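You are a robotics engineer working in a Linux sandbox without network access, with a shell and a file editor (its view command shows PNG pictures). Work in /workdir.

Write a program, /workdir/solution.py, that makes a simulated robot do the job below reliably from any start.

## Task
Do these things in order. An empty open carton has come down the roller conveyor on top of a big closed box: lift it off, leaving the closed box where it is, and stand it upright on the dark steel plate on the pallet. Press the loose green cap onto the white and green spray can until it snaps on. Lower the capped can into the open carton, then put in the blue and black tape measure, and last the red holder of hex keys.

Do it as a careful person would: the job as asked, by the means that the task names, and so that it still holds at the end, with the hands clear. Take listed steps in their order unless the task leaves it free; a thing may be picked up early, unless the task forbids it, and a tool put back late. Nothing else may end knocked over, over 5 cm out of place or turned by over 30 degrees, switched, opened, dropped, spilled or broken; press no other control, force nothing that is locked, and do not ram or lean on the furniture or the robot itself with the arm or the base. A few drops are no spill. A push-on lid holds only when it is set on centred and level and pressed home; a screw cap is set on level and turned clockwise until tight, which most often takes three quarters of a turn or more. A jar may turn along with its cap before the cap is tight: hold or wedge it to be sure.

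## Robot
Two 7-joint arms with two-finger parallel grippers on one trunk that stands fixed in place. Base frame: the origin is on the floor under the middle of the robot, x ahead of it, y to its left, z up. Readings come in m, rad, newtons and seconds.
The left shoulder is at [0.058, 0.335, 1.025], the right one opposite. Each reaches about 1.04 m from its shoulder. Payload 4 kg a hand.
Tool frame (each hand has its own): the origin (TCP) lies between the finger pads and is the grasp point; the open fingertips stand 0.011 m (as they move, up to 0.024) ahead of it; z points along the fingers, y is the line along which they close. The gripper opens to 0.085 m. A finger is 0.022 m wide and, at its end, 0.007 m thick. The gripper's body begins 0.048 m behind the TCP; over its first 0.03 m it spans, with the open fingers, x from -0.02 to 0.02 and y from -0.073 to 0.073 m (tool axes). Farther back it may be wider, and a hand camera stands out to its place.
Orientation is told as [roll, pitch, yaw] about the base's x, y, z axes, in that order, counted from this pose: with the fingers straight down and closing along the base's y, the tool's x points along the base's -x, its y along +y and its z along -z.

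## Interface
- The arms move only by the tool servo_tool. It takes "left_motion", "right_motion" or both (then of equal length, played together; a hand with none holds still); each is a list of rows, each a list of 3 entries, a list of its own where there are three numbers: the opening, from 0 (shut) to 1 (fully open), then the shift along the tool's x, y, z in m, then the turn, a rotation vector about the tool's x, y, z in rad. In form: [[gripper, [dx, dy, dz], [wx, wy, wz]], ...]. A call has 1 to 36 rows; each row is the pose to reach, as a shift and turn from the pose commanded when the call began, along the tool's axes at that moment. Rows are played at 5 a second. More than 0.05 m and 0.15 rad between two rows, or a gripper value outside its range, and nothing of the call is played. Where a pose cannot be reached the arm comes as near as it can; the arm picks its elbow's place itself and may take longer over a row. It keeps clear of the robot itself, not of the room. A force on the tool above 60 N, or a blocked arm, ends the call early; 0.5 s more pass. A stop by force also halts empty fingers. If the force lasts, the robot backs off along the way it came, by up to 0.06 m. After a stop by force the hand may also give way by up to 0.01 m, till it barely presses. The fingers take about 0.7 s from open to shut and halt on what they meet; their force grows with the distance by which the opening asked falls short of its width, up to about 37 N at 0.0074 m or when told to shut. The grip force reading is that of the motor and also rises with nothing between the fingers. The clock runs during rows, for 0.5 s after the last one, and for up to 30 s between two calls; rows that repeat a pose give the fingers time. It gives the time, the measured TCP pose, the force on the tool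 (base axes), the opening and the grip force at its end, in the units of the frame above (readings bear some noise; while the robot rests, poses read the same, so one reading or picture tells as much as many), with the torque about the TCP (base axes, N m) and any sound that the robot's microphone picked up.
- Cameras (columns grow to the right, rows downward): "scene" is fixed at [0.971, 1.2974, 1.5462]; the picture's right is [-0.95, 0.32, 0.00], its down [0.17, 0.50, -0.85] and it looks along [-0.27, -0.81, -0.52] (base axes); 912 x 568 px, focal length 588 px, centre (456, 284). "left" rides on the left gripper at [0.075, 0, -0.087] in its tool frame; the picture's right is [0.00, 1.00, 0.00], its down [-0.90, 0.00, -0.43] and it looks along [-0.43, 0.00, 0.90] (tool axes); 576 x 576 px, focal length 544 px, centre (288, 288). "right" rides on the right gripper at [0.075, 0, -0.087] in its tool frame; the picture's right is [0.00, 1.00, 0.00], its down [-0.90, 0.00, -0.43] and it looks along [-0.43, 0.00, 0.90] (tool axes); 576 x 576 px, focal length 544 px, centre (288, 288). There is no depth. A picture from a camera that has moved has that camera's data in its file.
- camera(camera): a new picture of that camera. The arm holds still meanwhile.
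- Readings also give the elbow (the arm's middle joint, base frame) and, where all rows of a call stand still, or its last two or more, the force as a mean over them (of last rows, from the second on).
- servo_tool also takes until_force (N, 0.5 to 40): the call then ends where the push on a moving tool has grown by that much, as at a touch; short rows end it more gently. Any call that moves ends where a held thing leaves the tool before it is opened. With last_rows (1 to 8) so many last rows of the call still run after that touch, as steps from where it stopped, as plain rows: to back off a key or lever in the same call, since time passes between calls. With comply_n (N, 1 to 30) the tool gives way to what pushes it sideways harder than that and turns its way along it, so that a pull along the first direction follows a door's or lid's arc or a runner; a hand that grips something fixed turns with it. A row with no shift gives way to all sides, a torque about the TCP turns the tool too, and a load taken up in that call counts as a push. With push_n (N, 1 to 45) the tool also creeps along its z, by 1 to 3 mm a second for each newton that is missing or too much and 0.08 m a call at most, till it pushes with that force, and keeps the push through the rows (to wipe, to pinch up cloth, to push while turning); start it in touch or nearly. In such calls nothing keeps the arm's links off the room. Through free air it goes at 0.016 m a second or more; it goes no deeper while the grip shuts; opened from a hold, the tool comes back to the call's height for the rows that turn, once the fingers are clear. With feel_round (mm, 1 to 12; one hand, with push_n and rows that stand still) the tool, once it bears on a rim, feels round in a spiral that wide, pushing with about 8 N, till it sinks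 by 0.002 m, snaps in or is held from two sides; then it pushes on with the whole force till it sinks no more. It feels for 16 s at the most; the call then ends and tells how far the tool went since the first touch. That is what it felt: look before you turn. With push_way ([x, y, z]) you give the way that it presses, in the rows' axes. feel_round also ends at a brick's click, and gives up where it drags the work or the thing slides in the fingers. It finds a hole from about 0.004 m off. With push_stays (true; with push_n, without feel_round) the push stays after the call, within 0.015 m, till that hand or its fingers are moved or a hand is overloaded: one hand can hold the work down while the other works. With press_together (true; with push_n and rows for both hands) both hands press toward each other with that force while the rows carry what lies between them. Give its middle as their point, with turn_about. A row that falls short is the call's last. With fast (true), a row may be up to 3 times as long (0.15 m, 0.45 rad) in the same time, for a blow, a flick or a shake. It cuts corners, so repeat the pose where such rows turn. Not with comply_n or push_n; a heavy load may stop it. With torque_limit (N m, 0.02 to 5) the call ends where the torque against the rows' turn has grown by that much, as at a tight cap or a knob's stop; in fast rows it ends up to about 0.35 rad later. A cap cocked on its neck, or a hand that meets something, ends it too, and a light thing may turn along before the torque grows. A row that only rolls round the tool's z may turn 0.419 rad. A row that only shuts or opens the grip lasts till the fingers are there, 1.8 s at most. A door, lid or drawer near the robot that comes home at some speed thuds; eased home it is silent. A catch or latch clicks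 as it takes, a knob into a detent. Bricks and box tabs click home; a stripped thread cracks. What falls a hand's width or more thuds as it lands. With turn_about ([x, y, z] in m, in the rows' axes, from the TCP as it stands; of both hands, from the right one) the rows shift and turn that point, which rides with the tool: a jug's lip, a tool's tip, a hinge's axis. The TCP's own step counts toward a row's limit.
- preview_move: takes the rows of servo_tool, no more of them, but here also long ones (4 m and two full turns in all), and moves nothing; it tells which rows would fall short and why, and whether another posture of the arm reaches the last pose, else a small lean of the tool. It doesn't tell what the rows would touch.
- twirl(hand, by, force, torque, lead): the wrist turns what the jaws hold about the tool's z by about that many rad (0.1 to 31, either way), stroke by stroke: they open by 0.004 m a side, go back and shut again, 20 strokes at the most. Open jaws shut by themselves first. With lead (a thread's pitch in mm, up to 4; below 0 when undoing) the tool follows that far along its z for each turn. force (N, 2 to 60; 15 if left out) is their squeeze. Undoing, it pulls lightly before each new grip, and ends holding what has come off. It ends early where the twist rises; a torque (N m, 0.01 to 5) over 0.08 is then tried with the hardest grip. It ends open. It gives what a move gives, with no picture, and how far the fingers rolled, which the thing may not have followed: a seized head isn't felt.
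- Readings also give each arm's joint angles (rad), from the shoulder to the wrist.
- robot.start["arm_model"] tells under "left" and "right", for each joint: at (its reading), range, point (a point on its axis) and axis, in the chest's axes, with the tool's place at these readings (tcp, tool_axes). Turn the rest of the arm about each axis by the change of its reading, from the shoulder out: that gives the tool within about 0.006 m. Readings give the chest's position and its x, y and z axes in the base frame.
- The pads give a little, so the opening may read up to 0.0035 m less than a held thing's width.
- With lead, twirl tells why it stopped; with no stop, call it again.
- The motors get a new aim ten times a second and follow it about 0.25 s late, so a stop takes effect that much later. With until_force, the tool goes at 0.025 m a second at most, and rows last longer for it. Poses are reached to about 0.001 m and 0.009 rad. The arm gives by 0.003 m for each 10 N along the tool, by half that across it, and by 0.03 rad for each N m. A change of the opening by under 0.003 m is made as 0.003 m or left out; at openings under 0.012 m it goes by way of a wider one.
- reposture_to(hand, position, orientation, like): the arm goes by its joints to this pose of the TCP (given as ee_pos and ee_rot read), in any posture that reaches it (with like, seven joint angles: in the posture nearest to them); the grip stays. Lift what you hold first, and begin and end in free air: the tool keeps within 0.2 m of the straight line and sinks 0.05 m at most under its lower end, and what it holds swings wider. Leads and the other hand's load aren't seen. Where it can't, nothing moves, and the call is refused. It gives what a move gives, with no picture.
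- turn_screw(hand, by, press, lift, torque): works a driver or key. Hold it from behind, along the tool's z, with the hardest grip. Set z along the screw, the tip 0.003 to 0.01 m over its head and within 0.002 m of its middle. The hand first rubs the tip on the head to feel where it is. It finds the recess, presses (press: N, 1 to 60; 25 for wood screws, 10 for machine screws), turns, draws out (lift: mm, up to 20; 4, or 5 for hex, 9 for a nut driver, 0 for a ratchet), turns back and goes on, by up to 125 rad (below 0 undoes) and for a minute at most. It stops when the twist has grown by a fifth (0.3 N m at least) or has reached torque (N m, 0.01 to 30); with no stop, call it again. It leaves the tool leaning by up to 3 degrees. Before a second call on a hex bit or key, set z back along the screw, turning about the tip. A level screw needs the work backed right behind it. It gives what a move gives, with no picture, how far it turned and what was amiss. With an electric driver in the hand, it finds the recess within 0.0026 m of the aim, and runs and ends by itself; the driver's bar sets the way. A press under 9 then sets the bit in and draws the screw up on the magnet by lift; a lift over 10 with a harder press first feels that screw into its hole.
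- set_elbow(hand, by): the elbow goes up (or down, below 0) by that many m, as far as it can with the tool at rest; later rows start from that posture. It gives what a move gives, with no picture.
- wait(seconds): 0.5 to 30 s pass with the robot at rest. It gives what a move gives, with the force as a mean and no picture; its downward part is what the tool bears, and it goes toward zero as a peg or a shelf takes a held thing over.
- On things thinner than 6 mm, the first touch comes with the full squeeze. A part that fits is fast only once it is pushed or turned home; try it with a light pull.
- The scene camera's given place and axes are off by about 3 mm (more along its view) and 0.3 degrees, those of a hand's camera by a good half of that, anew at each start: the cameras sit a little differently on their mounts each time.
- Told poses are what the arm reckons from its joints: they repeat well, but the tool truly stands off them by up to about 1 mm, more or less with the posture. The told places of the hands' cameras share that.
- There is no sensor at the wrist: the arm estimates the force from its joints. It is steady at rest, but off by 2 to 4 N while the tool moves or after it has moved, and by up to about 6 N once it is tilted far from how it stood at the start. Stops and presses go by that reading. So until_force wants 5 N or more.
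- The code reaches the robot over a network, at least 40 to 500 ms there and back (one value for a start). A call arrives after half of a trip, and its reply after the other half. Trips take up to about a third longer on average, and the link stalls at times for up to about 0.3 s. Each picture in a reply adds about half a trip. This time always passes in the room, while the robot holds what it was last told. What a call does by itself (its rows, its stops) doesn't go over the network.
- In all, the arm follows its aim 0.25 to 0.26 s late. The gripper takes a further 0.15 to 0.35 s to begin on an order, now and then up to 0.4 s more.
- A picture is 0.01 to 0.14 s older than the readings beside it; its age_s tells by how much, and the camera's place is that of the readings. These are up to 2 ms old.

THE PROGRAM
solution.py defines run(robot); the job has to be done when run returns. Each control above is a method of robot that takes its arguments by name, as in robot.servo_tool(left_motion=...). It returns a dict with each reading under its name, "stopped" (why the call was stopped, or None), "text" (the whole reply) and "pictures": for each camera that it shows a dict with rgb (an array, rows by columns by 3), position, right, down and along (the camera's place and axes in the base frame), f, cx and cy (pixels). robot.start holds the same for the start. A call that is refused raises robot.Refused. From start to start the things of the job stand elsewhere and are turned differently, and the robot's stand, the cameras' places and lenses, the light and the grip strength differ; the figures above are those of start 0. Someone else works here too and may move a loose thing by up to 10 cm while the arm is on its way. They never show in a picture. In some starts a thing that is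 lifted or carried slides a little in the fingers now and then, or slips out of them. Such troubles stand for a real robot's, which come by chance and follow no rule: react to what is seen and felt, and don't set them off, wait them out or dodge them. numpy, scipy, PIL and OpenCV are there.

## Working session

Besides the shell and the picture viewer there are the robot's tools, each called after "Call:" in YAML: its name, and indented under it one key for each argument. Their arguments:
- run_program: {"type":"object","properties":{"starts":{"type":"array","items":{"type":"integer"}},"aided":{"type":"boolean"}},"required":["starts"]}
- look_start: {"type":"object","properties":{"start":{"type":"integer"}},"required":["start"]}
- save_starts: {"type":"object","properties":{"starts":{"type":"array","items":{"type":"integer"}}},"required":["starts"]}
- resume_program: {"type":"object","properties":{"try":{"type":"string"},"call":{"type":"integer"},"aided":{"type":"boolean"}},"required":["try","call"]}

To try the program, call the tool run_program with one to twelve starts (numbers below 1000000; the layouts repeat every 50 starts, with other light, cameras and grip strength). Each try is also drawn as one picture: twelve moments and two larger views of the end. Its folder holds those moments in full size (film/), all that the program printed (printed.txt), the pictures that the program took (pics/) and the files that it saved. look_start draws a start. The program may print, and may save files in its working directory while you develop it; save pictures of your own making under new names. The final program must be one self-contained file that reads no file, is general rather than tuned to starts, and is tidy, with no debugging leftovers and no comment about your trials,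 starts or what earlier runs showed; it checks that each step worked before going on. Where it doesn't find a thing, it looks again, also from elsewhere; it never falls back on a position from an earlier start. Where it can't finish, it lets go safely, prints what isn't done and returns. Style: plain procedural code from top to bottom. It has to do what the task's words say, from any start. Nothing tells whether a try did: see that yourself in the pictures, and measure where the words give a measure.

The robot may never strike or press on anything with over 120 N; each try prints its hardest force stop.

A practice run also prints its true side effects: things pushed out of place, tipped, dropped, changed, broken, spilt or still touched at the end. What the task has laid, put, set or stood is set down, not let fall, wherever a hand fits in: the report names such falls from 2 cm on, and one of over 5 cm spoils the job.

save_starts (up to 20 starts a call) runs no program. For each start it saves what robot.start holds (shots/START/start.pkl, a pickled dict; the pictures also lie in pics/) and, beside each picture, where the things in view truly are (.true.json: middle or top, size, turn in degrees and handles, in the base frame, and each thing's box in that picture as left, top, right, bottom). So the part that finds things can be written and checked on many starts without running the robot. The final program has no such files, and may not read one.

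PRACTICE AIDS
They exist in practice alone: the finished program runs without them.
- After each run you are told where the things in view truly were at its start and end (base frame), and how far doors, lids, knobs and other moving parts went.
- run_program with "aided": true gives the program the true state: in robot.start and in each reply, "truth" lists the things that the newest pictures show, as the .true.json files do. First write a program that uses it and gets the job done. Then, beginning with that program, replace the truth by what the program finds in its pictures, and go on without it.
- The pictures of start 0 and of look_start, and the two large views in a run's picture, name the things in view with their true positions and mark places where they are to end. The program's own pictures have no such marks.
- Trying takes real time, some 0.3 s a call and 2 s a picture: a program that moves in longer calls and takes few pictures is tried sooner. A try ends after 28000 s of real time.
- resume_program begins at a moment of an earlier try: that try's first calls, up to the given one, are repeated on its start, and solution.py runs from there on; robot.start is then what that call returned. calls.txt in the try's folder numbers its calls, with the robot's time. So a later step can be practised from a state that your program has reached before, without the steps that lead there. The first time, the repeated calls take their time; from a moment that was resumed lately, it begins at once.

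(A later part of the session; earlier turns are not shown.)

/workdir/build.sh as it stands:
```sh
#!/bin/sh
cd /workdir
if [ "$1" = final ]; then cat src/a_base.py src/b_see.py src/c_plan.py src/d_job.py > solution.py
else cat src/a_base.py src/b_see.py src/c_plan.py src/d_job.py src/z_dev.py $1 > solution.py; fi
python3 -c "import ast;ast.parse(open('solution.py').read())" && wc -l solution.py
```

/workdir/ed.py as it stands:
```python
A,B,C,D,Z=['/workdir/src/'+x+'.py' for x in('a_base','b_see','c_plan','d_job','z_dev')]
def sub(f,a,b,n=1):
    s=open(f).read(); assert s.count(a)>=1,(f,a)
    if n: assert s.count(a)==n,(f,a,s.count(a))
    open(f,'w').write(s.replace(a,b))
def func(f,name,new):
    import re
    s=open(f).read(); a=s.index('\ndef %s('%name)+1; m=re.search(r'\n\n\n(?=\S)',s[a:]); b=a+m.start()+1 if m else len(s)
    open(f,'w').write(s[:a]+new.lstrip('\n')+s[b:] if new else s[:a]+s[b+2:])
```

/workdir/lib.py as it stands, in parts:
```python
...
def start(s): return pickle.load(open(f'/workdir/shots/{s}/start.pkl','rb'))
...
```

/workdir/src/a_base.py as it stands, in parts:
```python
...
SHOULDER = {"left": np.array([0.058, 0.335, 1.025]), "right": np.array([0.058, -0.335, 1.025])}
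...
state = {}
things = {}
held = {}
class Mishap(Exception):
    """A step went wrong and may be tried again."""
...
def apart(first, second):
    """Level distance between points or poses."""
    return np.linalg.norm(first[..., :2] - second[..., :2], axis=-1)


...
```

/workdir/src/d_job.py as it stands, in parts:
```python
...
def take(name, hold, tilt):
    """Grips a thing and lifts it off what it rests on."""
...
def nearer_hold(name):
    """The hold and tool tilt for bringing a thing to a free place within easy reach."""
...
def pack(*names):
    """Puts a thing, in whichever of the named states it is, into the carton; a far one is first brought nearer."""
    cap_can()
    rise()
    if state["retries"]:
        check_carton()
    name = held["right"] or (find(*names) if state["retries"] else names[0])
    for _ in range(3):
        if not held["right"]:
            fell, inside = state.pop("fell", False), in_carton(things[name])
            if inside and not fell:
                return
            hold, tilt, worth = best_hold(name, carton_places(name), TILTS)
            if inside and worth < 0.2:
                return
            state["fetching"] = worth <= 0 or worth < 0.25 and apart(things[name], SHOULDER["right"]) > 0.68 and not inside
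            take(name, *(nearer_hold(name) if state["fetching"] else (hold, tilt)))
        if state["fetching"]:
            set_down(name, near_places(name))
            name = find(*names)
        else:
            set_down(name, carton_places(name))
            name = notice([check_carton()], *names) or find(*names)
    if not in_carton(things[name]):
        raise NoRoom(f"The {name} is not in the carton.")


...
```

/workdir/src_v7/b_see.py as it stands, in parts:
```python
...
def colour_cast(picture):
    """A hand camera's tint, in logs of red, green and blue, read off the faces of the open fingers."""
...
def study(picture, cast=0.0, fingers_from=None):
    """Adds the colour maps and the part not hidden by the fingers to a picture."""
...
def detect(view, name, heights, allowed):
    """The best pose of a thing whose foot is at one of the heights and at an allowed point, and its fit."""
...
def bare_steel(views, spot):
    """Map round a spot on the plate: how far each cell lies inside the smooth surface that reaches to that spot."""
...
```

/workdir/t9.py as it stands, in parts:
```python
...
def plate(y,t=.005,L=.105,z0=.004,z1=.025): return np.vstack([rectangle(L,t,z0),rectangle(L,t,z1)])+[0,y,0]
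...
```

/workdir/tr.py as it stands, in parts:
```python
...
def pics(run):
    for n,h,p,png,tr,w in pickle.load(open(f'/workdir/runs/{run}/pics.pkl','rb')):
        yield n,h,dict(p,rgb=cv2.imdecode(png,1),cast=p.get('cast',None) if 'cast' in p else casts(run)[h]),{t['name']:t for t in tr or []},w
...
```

```bash
cd /workdir && cat > mkres2.py <<'EOF'
# harness for runs of the final build (no pics.pkl)
import sys,base64,zlib,json
from tr import *
d='/workdir/runs/056_start252/pics/'
def load(n):
    p={k:(np.array(v) if isinstance(v,list) else v) for k,v in json.load(open(d+n+'.json')).items()}
    p['rgb']=cv2.imread(d+n+'.png')[:,:,::-1].copy(); return p
cast=colour_cast(load('000_right'))
V=[study(load(n+'_right'),cast,4*.085-.03) for n in('005','008','011','013')]
pose,fit=max([detect(v,'cap',[.728],in_range) for v in V],key=lambda x:x[1])
steel=bare_steel(V,pose[:3])
th={'carton':[.371,-.775,.728,2.95],'capped can':[.301,-.718,.728,0],'tape':[.41,-.75,.728,0],'key holder':[.734,-.591,.728,-.436]}
open('z_st.py','w').write(f'''

import base64,zlib
def _resumed(robot):
    held.update(left=None,right=None)
    state.update({{"robot":robot,"reading":robot.start,"cap on":True,"carton stands":True,"way back":{{}},"blocked":[],"plate":.728,"fell":True,"opening":{{'left':.06,'right':robot.start['right_grip_width']}},"cast":{{'left':np.zeros(3),'right':np.array({list(map(float,cast))},np.float32)}}}})
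    state['steel']=np.array({list(map(float,pose[:3]))}),np.frombuffer(zlib.decompress(base64.b64decode({base64.b64encode(zlib.compress(np.minimum(steel*500,255).astype(np.uint8).tobytes()))})),np.uint8).reshape(440,440)/500
    things.update({{n:np.array(p) for n,p in {th}.items()}})
    first=[1]
    def again(step,*a):
        if first: first.pop(); raise Mishap('resumed')
        step(*a)
    print({sys.argv[1]})
_run=_resumed
''')
EOF
python3 mkres2.py 'rise()' && ./build.sh z_st.py
```

```text
1421 solution.py
```

Call:
resume_program:
  try: "runs/056_start252"
  call: 121
  aided: true

```text
start 252: the program ran to its end; ended at 266 s after 1 calls; force stops 0; side effects: tape measure was dropped, not set down; tape measure was let fall 21 cm into its place; picture: runs/057_start252/film.png
truly, at the start (base frame, m): open cardboard box middle [0.922, 0.478, 0.93], turned -135.0 degrees; steel plate top [0.63, -0.912, 0.728], turned -135.0 degrees; chain lube can middle [0.506, -0.539, 0.809], turned -80.0 degrees; tape measure middle [0.851, -0.486, 0.761], turned -113.0 degrees; hex key set middle [0.734, -0.591, 0.742], turned -25.0 degrees; cardboard box middle [0.926, 0.477, 0.695], turned -135.0 degrees
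truly, at the end (base frame, m): open cardboard box middle [0.371, -0.774, 0.818], turned 169.0 degrees; steel plate top [0.63, -0.912, 0.728], turned -135.0 degrees; chain lube can middle [0.301, -0.718, 0.815], turned -104.0 degrees; tape measure middle [0.407, -0.756, 0.75], turned 102.0 degrees; hex key set middle [0.734, -0.591, 0.742], turned -25.0 degrees; cardboard box middle [0.926, 0.477, 0.695], turned -135.0 degrees; lid middle [0.301, -0.718, 0.887], turned 156.0 degrees
None
```

```bash
cd /workdir && python3 mkres2.py 'attempt(again,pack,"tape","lying tape")' && ./build.sh z_st.py
```

```text
1421 solution.py
```

Call:
resume_program:
  try: "runs/056_start252"
  call: 121
  aided: true

```text
start 252: the program ran to its end; ended at 352 s after 42 calls; force stops 0; side effects: tape measure was dropped, not set down; tape measure was let fall 19 cm into its place; picture: runs/058_start252/film.png
truly, at the start (base frame, m): open cardboard box middle [0.922, 0.478, 0.93], turned -135.0 degrees; steel plate top [0.63, -0.912, 0.728], turned -135.0 degrees; chain lube can middle [0.506, -0.539, 0.809], turned -80.0 degrees; tape measure middle [0.851, -0.486, 0.761], turned -113.0 degrees; hex key set middle [0.734, -0.591, 0.742], turned -25.0 degrees; cardboard box middle [0.926, 0.477, 0.695], turned -135.0 degrees
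truly, at the end (base frame, m): open cardboard box middle [0.371, -0.774, 0.818], turned 169.0 degrees; steel plate top [0.63, -0.912, 0.728], turned -135.0 degrees; chain lube can middle [0.301, -0.718, 0.815], turned -104.0 degrees; tape measure middle [0.431, -0.746, 0.75], turned 77.0 degrees; hex key set middle [0.734, -0.591, 0.742], turned -25.0 degrees; cardboard box middle [0.926, 0.477, 0.695], turned -135.0 degrees; lid middle [0.301, -0.718, 0.887], turned 156.0 degrees
resumed
The lying tape slipped out of the right hand.
True
```

```bash
cd /workdir && grep -v "detect\|PIC" runs/058_start252/log.txt | cut -c1-110 | tail -22
```

```text
 297.3 #18 servo r 3 [ 0.412 -0.753  0.979] w0.0545/0 F [ 1. -0.  1.] q [-0.8  0.6  0.2  1.2 -0.1  1.3 -0.5]  
 298.7 #19 servo r 1 [ 0.412 -0.753  0.978] w0.0853/0 F [ 1. -1.  1.] q [-0.8  0.6  0.2  1.2 -0.1  1.3 -0.5]  
 301.0 #20 repos r 0 [ 0.372 -0.773  1.248] w0.0853/0 F [1. 0. 1.] q [-0.9  0.3  0.1  0.8 -0.   1.6  0. ]  
 304.7 #22 repos r 0 [ 0.426 -0.743  1.167] w0.0853/0 F [-0. -0.  1.] q [-0.8  0.4  0.   1.1 -0.   1.4  0. ]  
 309.0 #24 repos r 0 [ 0.402 -0.718  1.001] w0.0853/0 F [1. 0. 2.] q [-0.8  0.3  0.   1.7 -0.   0.8  0. ]  
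 309.0    hold lying tape [0.    0.    0.    3.142] tilt 0 worth 0.44
 313.1 #26 servo r 5 [ 0.41  -0.728  0.978] w0.0853/0 F [1. 0. 2.] q [-0.8  0.6  0.1  1.3 -0.1  1.3 -0.3]  
 313.1    refit lying tape 0.52 [ 0.41  -0.726  0.728  1.913] err [ 0.4  1.8 -6. ] yaw 1 tilt 90
 315.4 #28 servo r 4 [ 0.411 -0.727  0.828] w0.0853/0 F [1. 0. 1.] q [-0.8  0.7  0.1  1.5 -0.1  0.9 -0.3]  
 315.4    refit lying tape 0.48 [ 0.412 -0.727  0.728  1.937] err [ 1.6  0.9 -6. ] yaw 2 tilt 90
 317.2 #30 servo r 1 [ 0.411 -0.726  0.826] w0.0853/0 F [0. 1. 1.] q [-0.8  0.7  0.1  1.5 -0.1  0.9 -0.3]  
 321.1 #31 servo r 15 [ 0.412 -0.727  0.752] w0.0853/0 F [1. 0. 2.] q [-0.8  0.9  0.1  1.5 -0.1  0.7 -0.3]  
 322.6 #32 servo r 1 [ 0.412 -0.728  0.752] w0.0672/44 F [ 0. -0.  3.] q [-0.8  0.9  0.1  1.5 -0.1  0.7 -0.3] 
 324.0 #33 servo r 3 [ 0.411 -0.727  0.797] w0.0672/44 F [ 0. -0. -2.] q [-0.8  0.8  0.1  1.5 -0.1  0.8 -0.3] 
 327.6 #34 servo r 12 [ 0.432 -0.746  0.978] w0.0672/44 F [-1. -0. -1.] q [-0.7  0.6  0.3  1.2 -0.2  1.3 -0.8]
 336.4 #35 servo r 36 [ 0.432 -0.746  0.801] w0.0672/43 F [ 0. -1. -1.] q [-0.7  0.8  0.2  1.4 -0.2  0.9 -0.8]
 338.3 #36 servo r 6 [ 0.431 -0.746  0.771] w0.0672/44 F [ 1. -0.  0.] q [-0.7  0.9  0.2  1.4 -0.2  0.8 -0.8] 
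 341.5 #37 servo r 33 [ 0.432 -0.746  0.753] w0.0672/44 F [-0.  1. -0.] q [-0.7  0.9  0.2  1.4 -0.2  0.8 -0.8]
 343.0 #38 servo r 1 [ 0.432 -0.746  0.753] w0.0816/0 F [0. 0. 2.] q [-0.7  0.9  0.2  1.4 -0.2  0.8 -0.8]  
 346.5 #39 servo r 10 [ 0.431 -0.746  0.977] w0.0816/0 F [-0. -1.  1.] q [-0.7  0.6  0.3  1.2 -0.2  1.3 -0.8] 
 348.0 #40 servo r 1 [ 0.431 -0.746  0.977] w0.0853/0 F [-0. -1.  1.] q [-0.7  0.6  0.3  1.2 -0.2  1.3 -0.8]  
 351.3 #41 repos r 0 [ 0.371 -0.773  1.249] w0.0853/0 F [0. 0. 1.] q [-0.9  0.3  0.   0.8 -0.   1.6  0. ]  
```

```bash
cd /workdir && cat > e54.py <<'EOF'
from ed import *
sub(D,'''    """Puts a thing, in whichever of the named states it is, into the carton; a far one is first brought nearer."""
''','''    """Puts a thing, in whichever of the named states it is, into the carton.

    One that is far off, or has fallen into the carton, is first fetched to a near place on the plate.
    """
''')
sub(D,'''            state["fetching"] = worth <= 0 or worth < 0.25 and apart(things[name], SHOULDER["right"]) > 0.68 and not inside
            take(name, *(nearer_hold(name) if state["fetching"] else (hold, tilt)))
''','''            far = not inside and (worth <= 0 or worth < 0.25 and apart(things[name], SHOULDER["right"]) > 0.68)
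            state["fetching"] = far or inside
            take(name, *(nearer_hold(name) if far else (hold, tilt)))
''')
EOF
python3 e54.py && ./build.sh z_st.py && sed -n '/^def pack/,/^# ---/p' src/d_job.py
```

```text
1425 solution.py
def pack(*names):
    """Puts a thing, in whichever of the named states it is, into the carton.

    One that is far off, or has fallen into the carton, is first fetched to a near place on the plate.
    """
    cap_can()
    rise()
    if state["retries"]:
        check_carton()
    name = held["right"] or (find(*names) if state["retries"] else names[0])
    for _ in range(3):
        if not held["right"]:
            fell, inside = state.pop("fell", False), in_carton(things[name])
            if inside and not fell:
                return
            hold, tilt, worth = best_hold(name, carton_places(name), TILTS)
            if inside and worth < 0.2:
                return
            far = not inside and (worth <= 0 or worth < 0.25 and apart(things[name], SHOULDER["right"]) > 0.68)
            state["fetching"] = far or inside
            take(name, *(nearer_hold(name) if far else (hold, tilt)))
        if state["fetching"]:
            set_down(name, near_places(name))
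            name = find(*names)
        else:
            set_down(name, carton_places(name))
            name = notice([check_carton()], *names) or find(*names)
    if not in_carton(things[name]):
        raise NoRoom(f"The {name} is not in the carton.")


# ---------------------------------------------------------------- the job
```

Call:
resume_program:
  try: "runs/056_start252"
  call: 121
  aided: true

```text
start 252: the program ran to its end; ended at 359 s after 42 calls; force stops 0; side effects: tape measure was dropped, not set down; tape measure was let fall 19 cm into its place; picture: runs/059_start252/film.png
truly, at the start (base frame, m): open cardboard box middle [0.922, 0.478, 0.93], turned -135.0 degrees; steel plate top [0.63, -0.912, 0.728], turned -135.0 degrees; chain lube can middle [0.506, -0.539, 0.809], turned -80.0 degrees; tape measure middle [0.851, -0.486, 0.761], turned -113.0 degrees; hex key set middle [0.734, -0.591, 0.742], turned -25.0 degrees; cardboard box middle [0.926, 0.477, 0.695], turned -135.0 degrees
truly, at the end (base frame, m): open cardboard box middle [0.371, -0.775, 0.818], turned 169.0 degrees; steel plate top [0.63, -0.912, 0.728], turned -135.0 degrees; chain lube can middle [0.301, -0.718, 0.815], turned -104.0 degrees; tape measure middle [0.43, -0.753, 0.75], turned 76.0 degrees; hex key set middle [0.734, -0.591, 0.742], turned -25.0 degrees; cardboard box middle [0.926, 0.477, 0.695], turned -135.0 degrees; lid middle [0.301, -0.718, 0.887], turned 156.0 degrees
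resumed
True
```

```bash
cd /workdir && grep -v "detect\|PIC\|refit\|repos" runs/059_start252/log.txt | cut -c1-72 | tail -32
```

```text
 264.9 STEP again <function pack at 0x7f93b9b7dd00> tape lying tape
 264.9 MISHAP resumed
 265.8 #1 servo r 1 [ 0.414 -0.745  1.014] w0.0853/0 F [0. 1. 1.] q [-0.
 276.4    hold lying tape [0.    0.    0.    3.142] tilt 0 worth 0.97
 280.3 #8 servo r 5 [ 0.406 -0.756  0.978] w0.0853/0 F [1. 2. 2.] q [-0.
 282.7 #10 servo r 4 [ 0.408 -0.754  0.826] w0.0853/0 F [0. 0. 1.] q [-0
 284.5 #12 servo r 1 [ 0.408 -0.756  0.827] w0.0853/0 F [-0. -0.  0.] q 
 288.5 #13 servo r 16 [ 0.409 -0.755  0.752] w0.0853/0 F [0. 1. 1.] q [-
 290.0 #14 servo r 1 [ 0.408 -0.756  0.752] w0.0672/43 F [0. 0. 2.] q [-
 291.4 #15 servo r 3 [ 0.409 -0.754  0.797] w0.0672/43 F [ 0.  0. -2.] q
 296.8 #16 servo r 23 [ 0.654 -0.386  0.797] w0.0672/44 F [ 1. -0. -1.] 
 298.9 #17 servo r 7 [ 0.653 -0.387  0.764] w0.0672/44 F [ 1. -1. -0.] q
 302.0 #18 servo r 33 [ 0.654 -0.387  0.747] w0.0672/44 F [ 0. -1. -0.] 
 303.3 #19 servo r 1 [ 0.654 -0.387  0.747] w0.0812/0 F [ 1. -1.  2.] q 
 305.9 #20 servo r 9 [ 0.655 -0.387  0.978] w0.0812/0 F [0. 0. 0.] q [-0
 307.3 #21 servo r 1 [ 0.655 -0.388  0.978] w0.0853/0 F [0. 0. 1.] q [-0
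 314.1    hold lying tape [0.    0.    0.    3.142] tilt 0 worth 0.97
 319.2 #26 servo r 4 [ 0.653 -0.385  0.978] w0.0853/0 F [-1. -0.  2.] q 
 321.6 #28 servo r 4 [ 0.653 -0.386  0.827] w0.0853/0 F [ 1. -1.  1.] q 
 323.4 #30 servo r 1 [ 0.653 -0.385  0.827] w0.0853/0 F [1. 0. 2.] q [-0
 327.4 #31 servo r 16 [ 0.653 -0.385  0.752] w0.0853/0 F [ 1. -1.  2.] q
 329.1 #32 servo r 1 [ 0.652 -0.385  0.753] w0.0677/44 F [ 0. -1.  3.] q
 330.6 #33 servo r 3 [ 0.653 -0.386  0.796] w0.0677/44 F [ 1.  1. -1.] q
 337.3 #34 servo r 23 [ 0.432 -0.75   0.977] w0.0677/44 F [ 0. -0. -0.] 
 345.3 #35 servo r 36 [ 0.431 -0.752  0.799] w0.0677/44 F [-0. -0. -1.] 
 347.4 #36 servo r 6 [ 0.431 -0.751  0.77 ] w0.0677/44 F [ 1.  0. -1.] q
 349.9 #37 servo r 33 [ 0.431 -0.751  0.759] w0.0677/43 F [-0. -0.  0.] 
 351.4 #38 servo r 1 [ 0.431 -0.752  0.759] w0.0816/0 F [-0. -1.  2.] q 
 354.2 #39 servo r 10 [ 0.43  -0.749  0.978] w0.0820/0 F [ 1. -0.  0.] q
 355.7 #40 servo r 1 [ 0.43  -0.749  0.978] w0.0853/0 F [ 1. -0.  0.] q 
```

```bash
cd /workdir && cat > e55.py <<'EOF'
from ed import *
sub(D,'''    """Puts a thing, in whichever of the named states it is, into the carton.

    One that is far off, or has fallen into the carton, is first fetched to a near place on the plate.
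    """
''','''    """Puts a thing, in whichever of the named states it is, into the carton; a far one is first brought nearer."""
''')
sub(D,'''            far = not inside and (worth <= 0 or worth < 0.25 and apart(things[name], SHOULDER["right"]) > 0.68)
            state["fetching"] = far or inside
            take(name, *(nearer_hold(name) if far else (hold, tilt)))
''','''            state["fetching"] = worth <= 0 or worth < 0.25 and apart(things[name], SHOULDER["right"]) > 0.68 and not inside
            take(name, *(nearer_hold(name) if state["fetching"] else (hold, tilt)))
''')
EOF
python3 e55.py && ./build.sh final && cmp solution.py final_v3.py && cmp solution.py runs/056_start259/solution.py && echo "identical to tested file"; grep -c -i "truth\|pickle\|open(\|_log" solution.py
python3 - <<'EOF'
import cv2,numpy as np
R={250:([.355,-.786,79],[.322,-.696],[.319,-.822],[.379,-.772],[.63,-.912,-135]),
251:([.319,-.799,129],[.234,-.766],[.357,-.86],[.326,-.776],[.629,-.983,-135]),
252:([.371,-.775,169],[.301,-.718],[.43,-.749],[.36,-.806],[.63,-.912,-135]),
253:([.325,-.81,119],[.243,-.769],[.339,-.871],[.341,-.797],[.594,-.947,-135]),
254:([.774,-.52,99],[.695,-.465],[.799,-.605],[.816,-.477],[1.14,-.35,-90]),
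255:([.292,-.899,69],[.276,-.804],[.248,-.925],[.316,-.892],[.594,-.948,-135]),
256:([.297,-.842,79],[.355,-.769],[.266,-.897],[.267,-.822],[.629,-.912,-135]),
257:([.325,-.801,89],[.372,-.719],[.318,-.862],[.287,-.788],[.63,-.912,-135]),
258:([.293,-.893,69],[.281,-.798],[.25,-.916],[.319,-.888],[.629,-.912,-135]),
259:([.36,-.789,130],[.277,-.755],[.354,-.845],[.369,-.764],[.629,-.983,-135])}
def rot(d): a=np.radians(d); return np.array([[np.cos(a),-np.sin(a)],[np.sin(a),np.cos(a)]])
for k,(c,*it,p) in R.items():
    m=min((np.array([.152,.114])-abs((np.array(i)-c[:2])@rot(c[2]))).min() for i in it)
    cs=np.array([[x*.152,y*.114] for x in(1,-1) for y in(1,-1)])@rot(c[2]).T+c[:2]
    print(k,'things inside walls by %.3f, carton inside plate by %.3f'%(m,(np.array([.47,.56])-abs((cs-p[:2])@rot(p[2]))).min()))
import glob
ims=[]
for k in range(236,260):
    f=sorted(glob.glob(f'/workdir/runs/05[56]_start{k}/pics/*_right.png'))[-1]
    ims.append(cv2.putText(cv2.resize(cv2.imread(f),(216,216),interpolation=cv2.INTER_AREA),str(k),(5,22),0,.7,(0,255,255),2))
cv2.imwrite('/workdir/v/m.png',np.vstack([np.hstack(ims[i:i+6]) for i in range(0,24,6)]))
EOF
grep -l slipped runs/05[56]_start*/printed.txt | tr '\n' ' '
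```

```text
1358 solution.py
identical to tested file
0
250 things inside walls by 0.064, carton inside plate by 0.097
251 things inside walls by 0.069, carton inside plate by 0.048
252 things inside walls by 0.071, carton inside plate by 0.090
253 things inside walls by 0.062, carton inside plate by 0.095
254 things inside walls by 0.045, carton inside plate by 0.058
255 things inside walls by 0.065, carton inside plate by 0.106
256 things inside walls by 0.069, carton inside plate by 0.095
257 things inside walls by 0.068, carton inside plate by 0.078
258 things inside walls by 0.068, carton inside plate by 0.061
259 things inside walls by 0.072, carton inside plate by 0.071
runs/055_start238/printed.txt runs/055_start239/printed.txt runs/055_start240/printed.txt runs/055_start245/printed.txt runs/055_start246/printed.txt runs/056_start248/printed.txt runs/056_start251/printed.txt runs/056_start252/printed.txt runs/056_start254/printed.txt runs/056_start255/printed.txt runs/056_start256/printed.txt 
```

View /workdir/v/m.png

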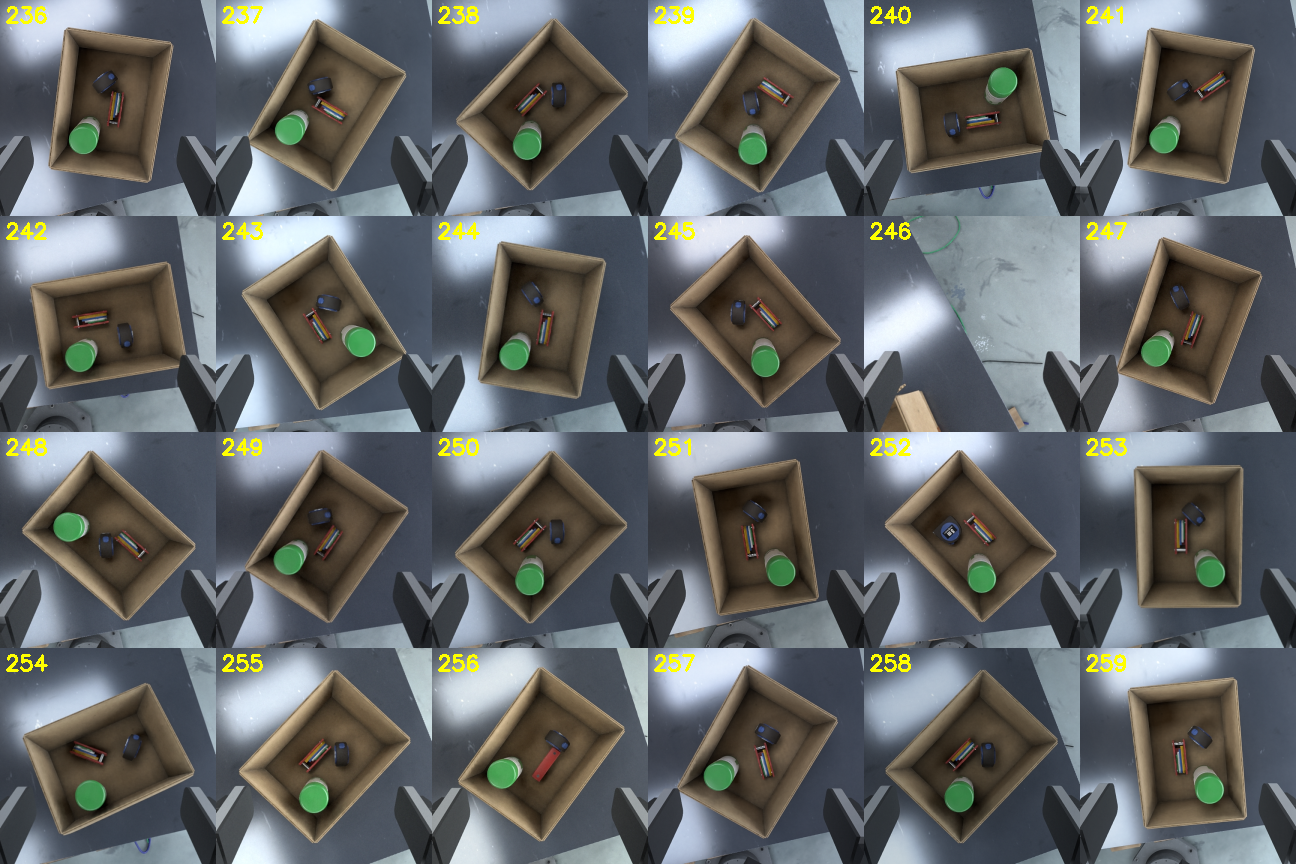

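```bash
cd /workdir && cmp solution.py final_v3.py && echo same; for s in 239 254; do for d in $(find . -type f -name printed.txt -path "*$s*" | sort | tail -n 2); do echo "== $d"; cat "$d" | tail -n 30; done; done
```

```text
same
== ./runs/055_start239/printed.txt
The tape slipped out of the right hand.
The tape slipped out of the right hand.
The tape is out of reach.
The tape is out of reach.
All done.
== ./runs/056_start254/printed.txt
The key holder slipped out of the right hand.
The fingers met something on their way to the key holder.
The key holder slipped out of the right hand.
All done.
```

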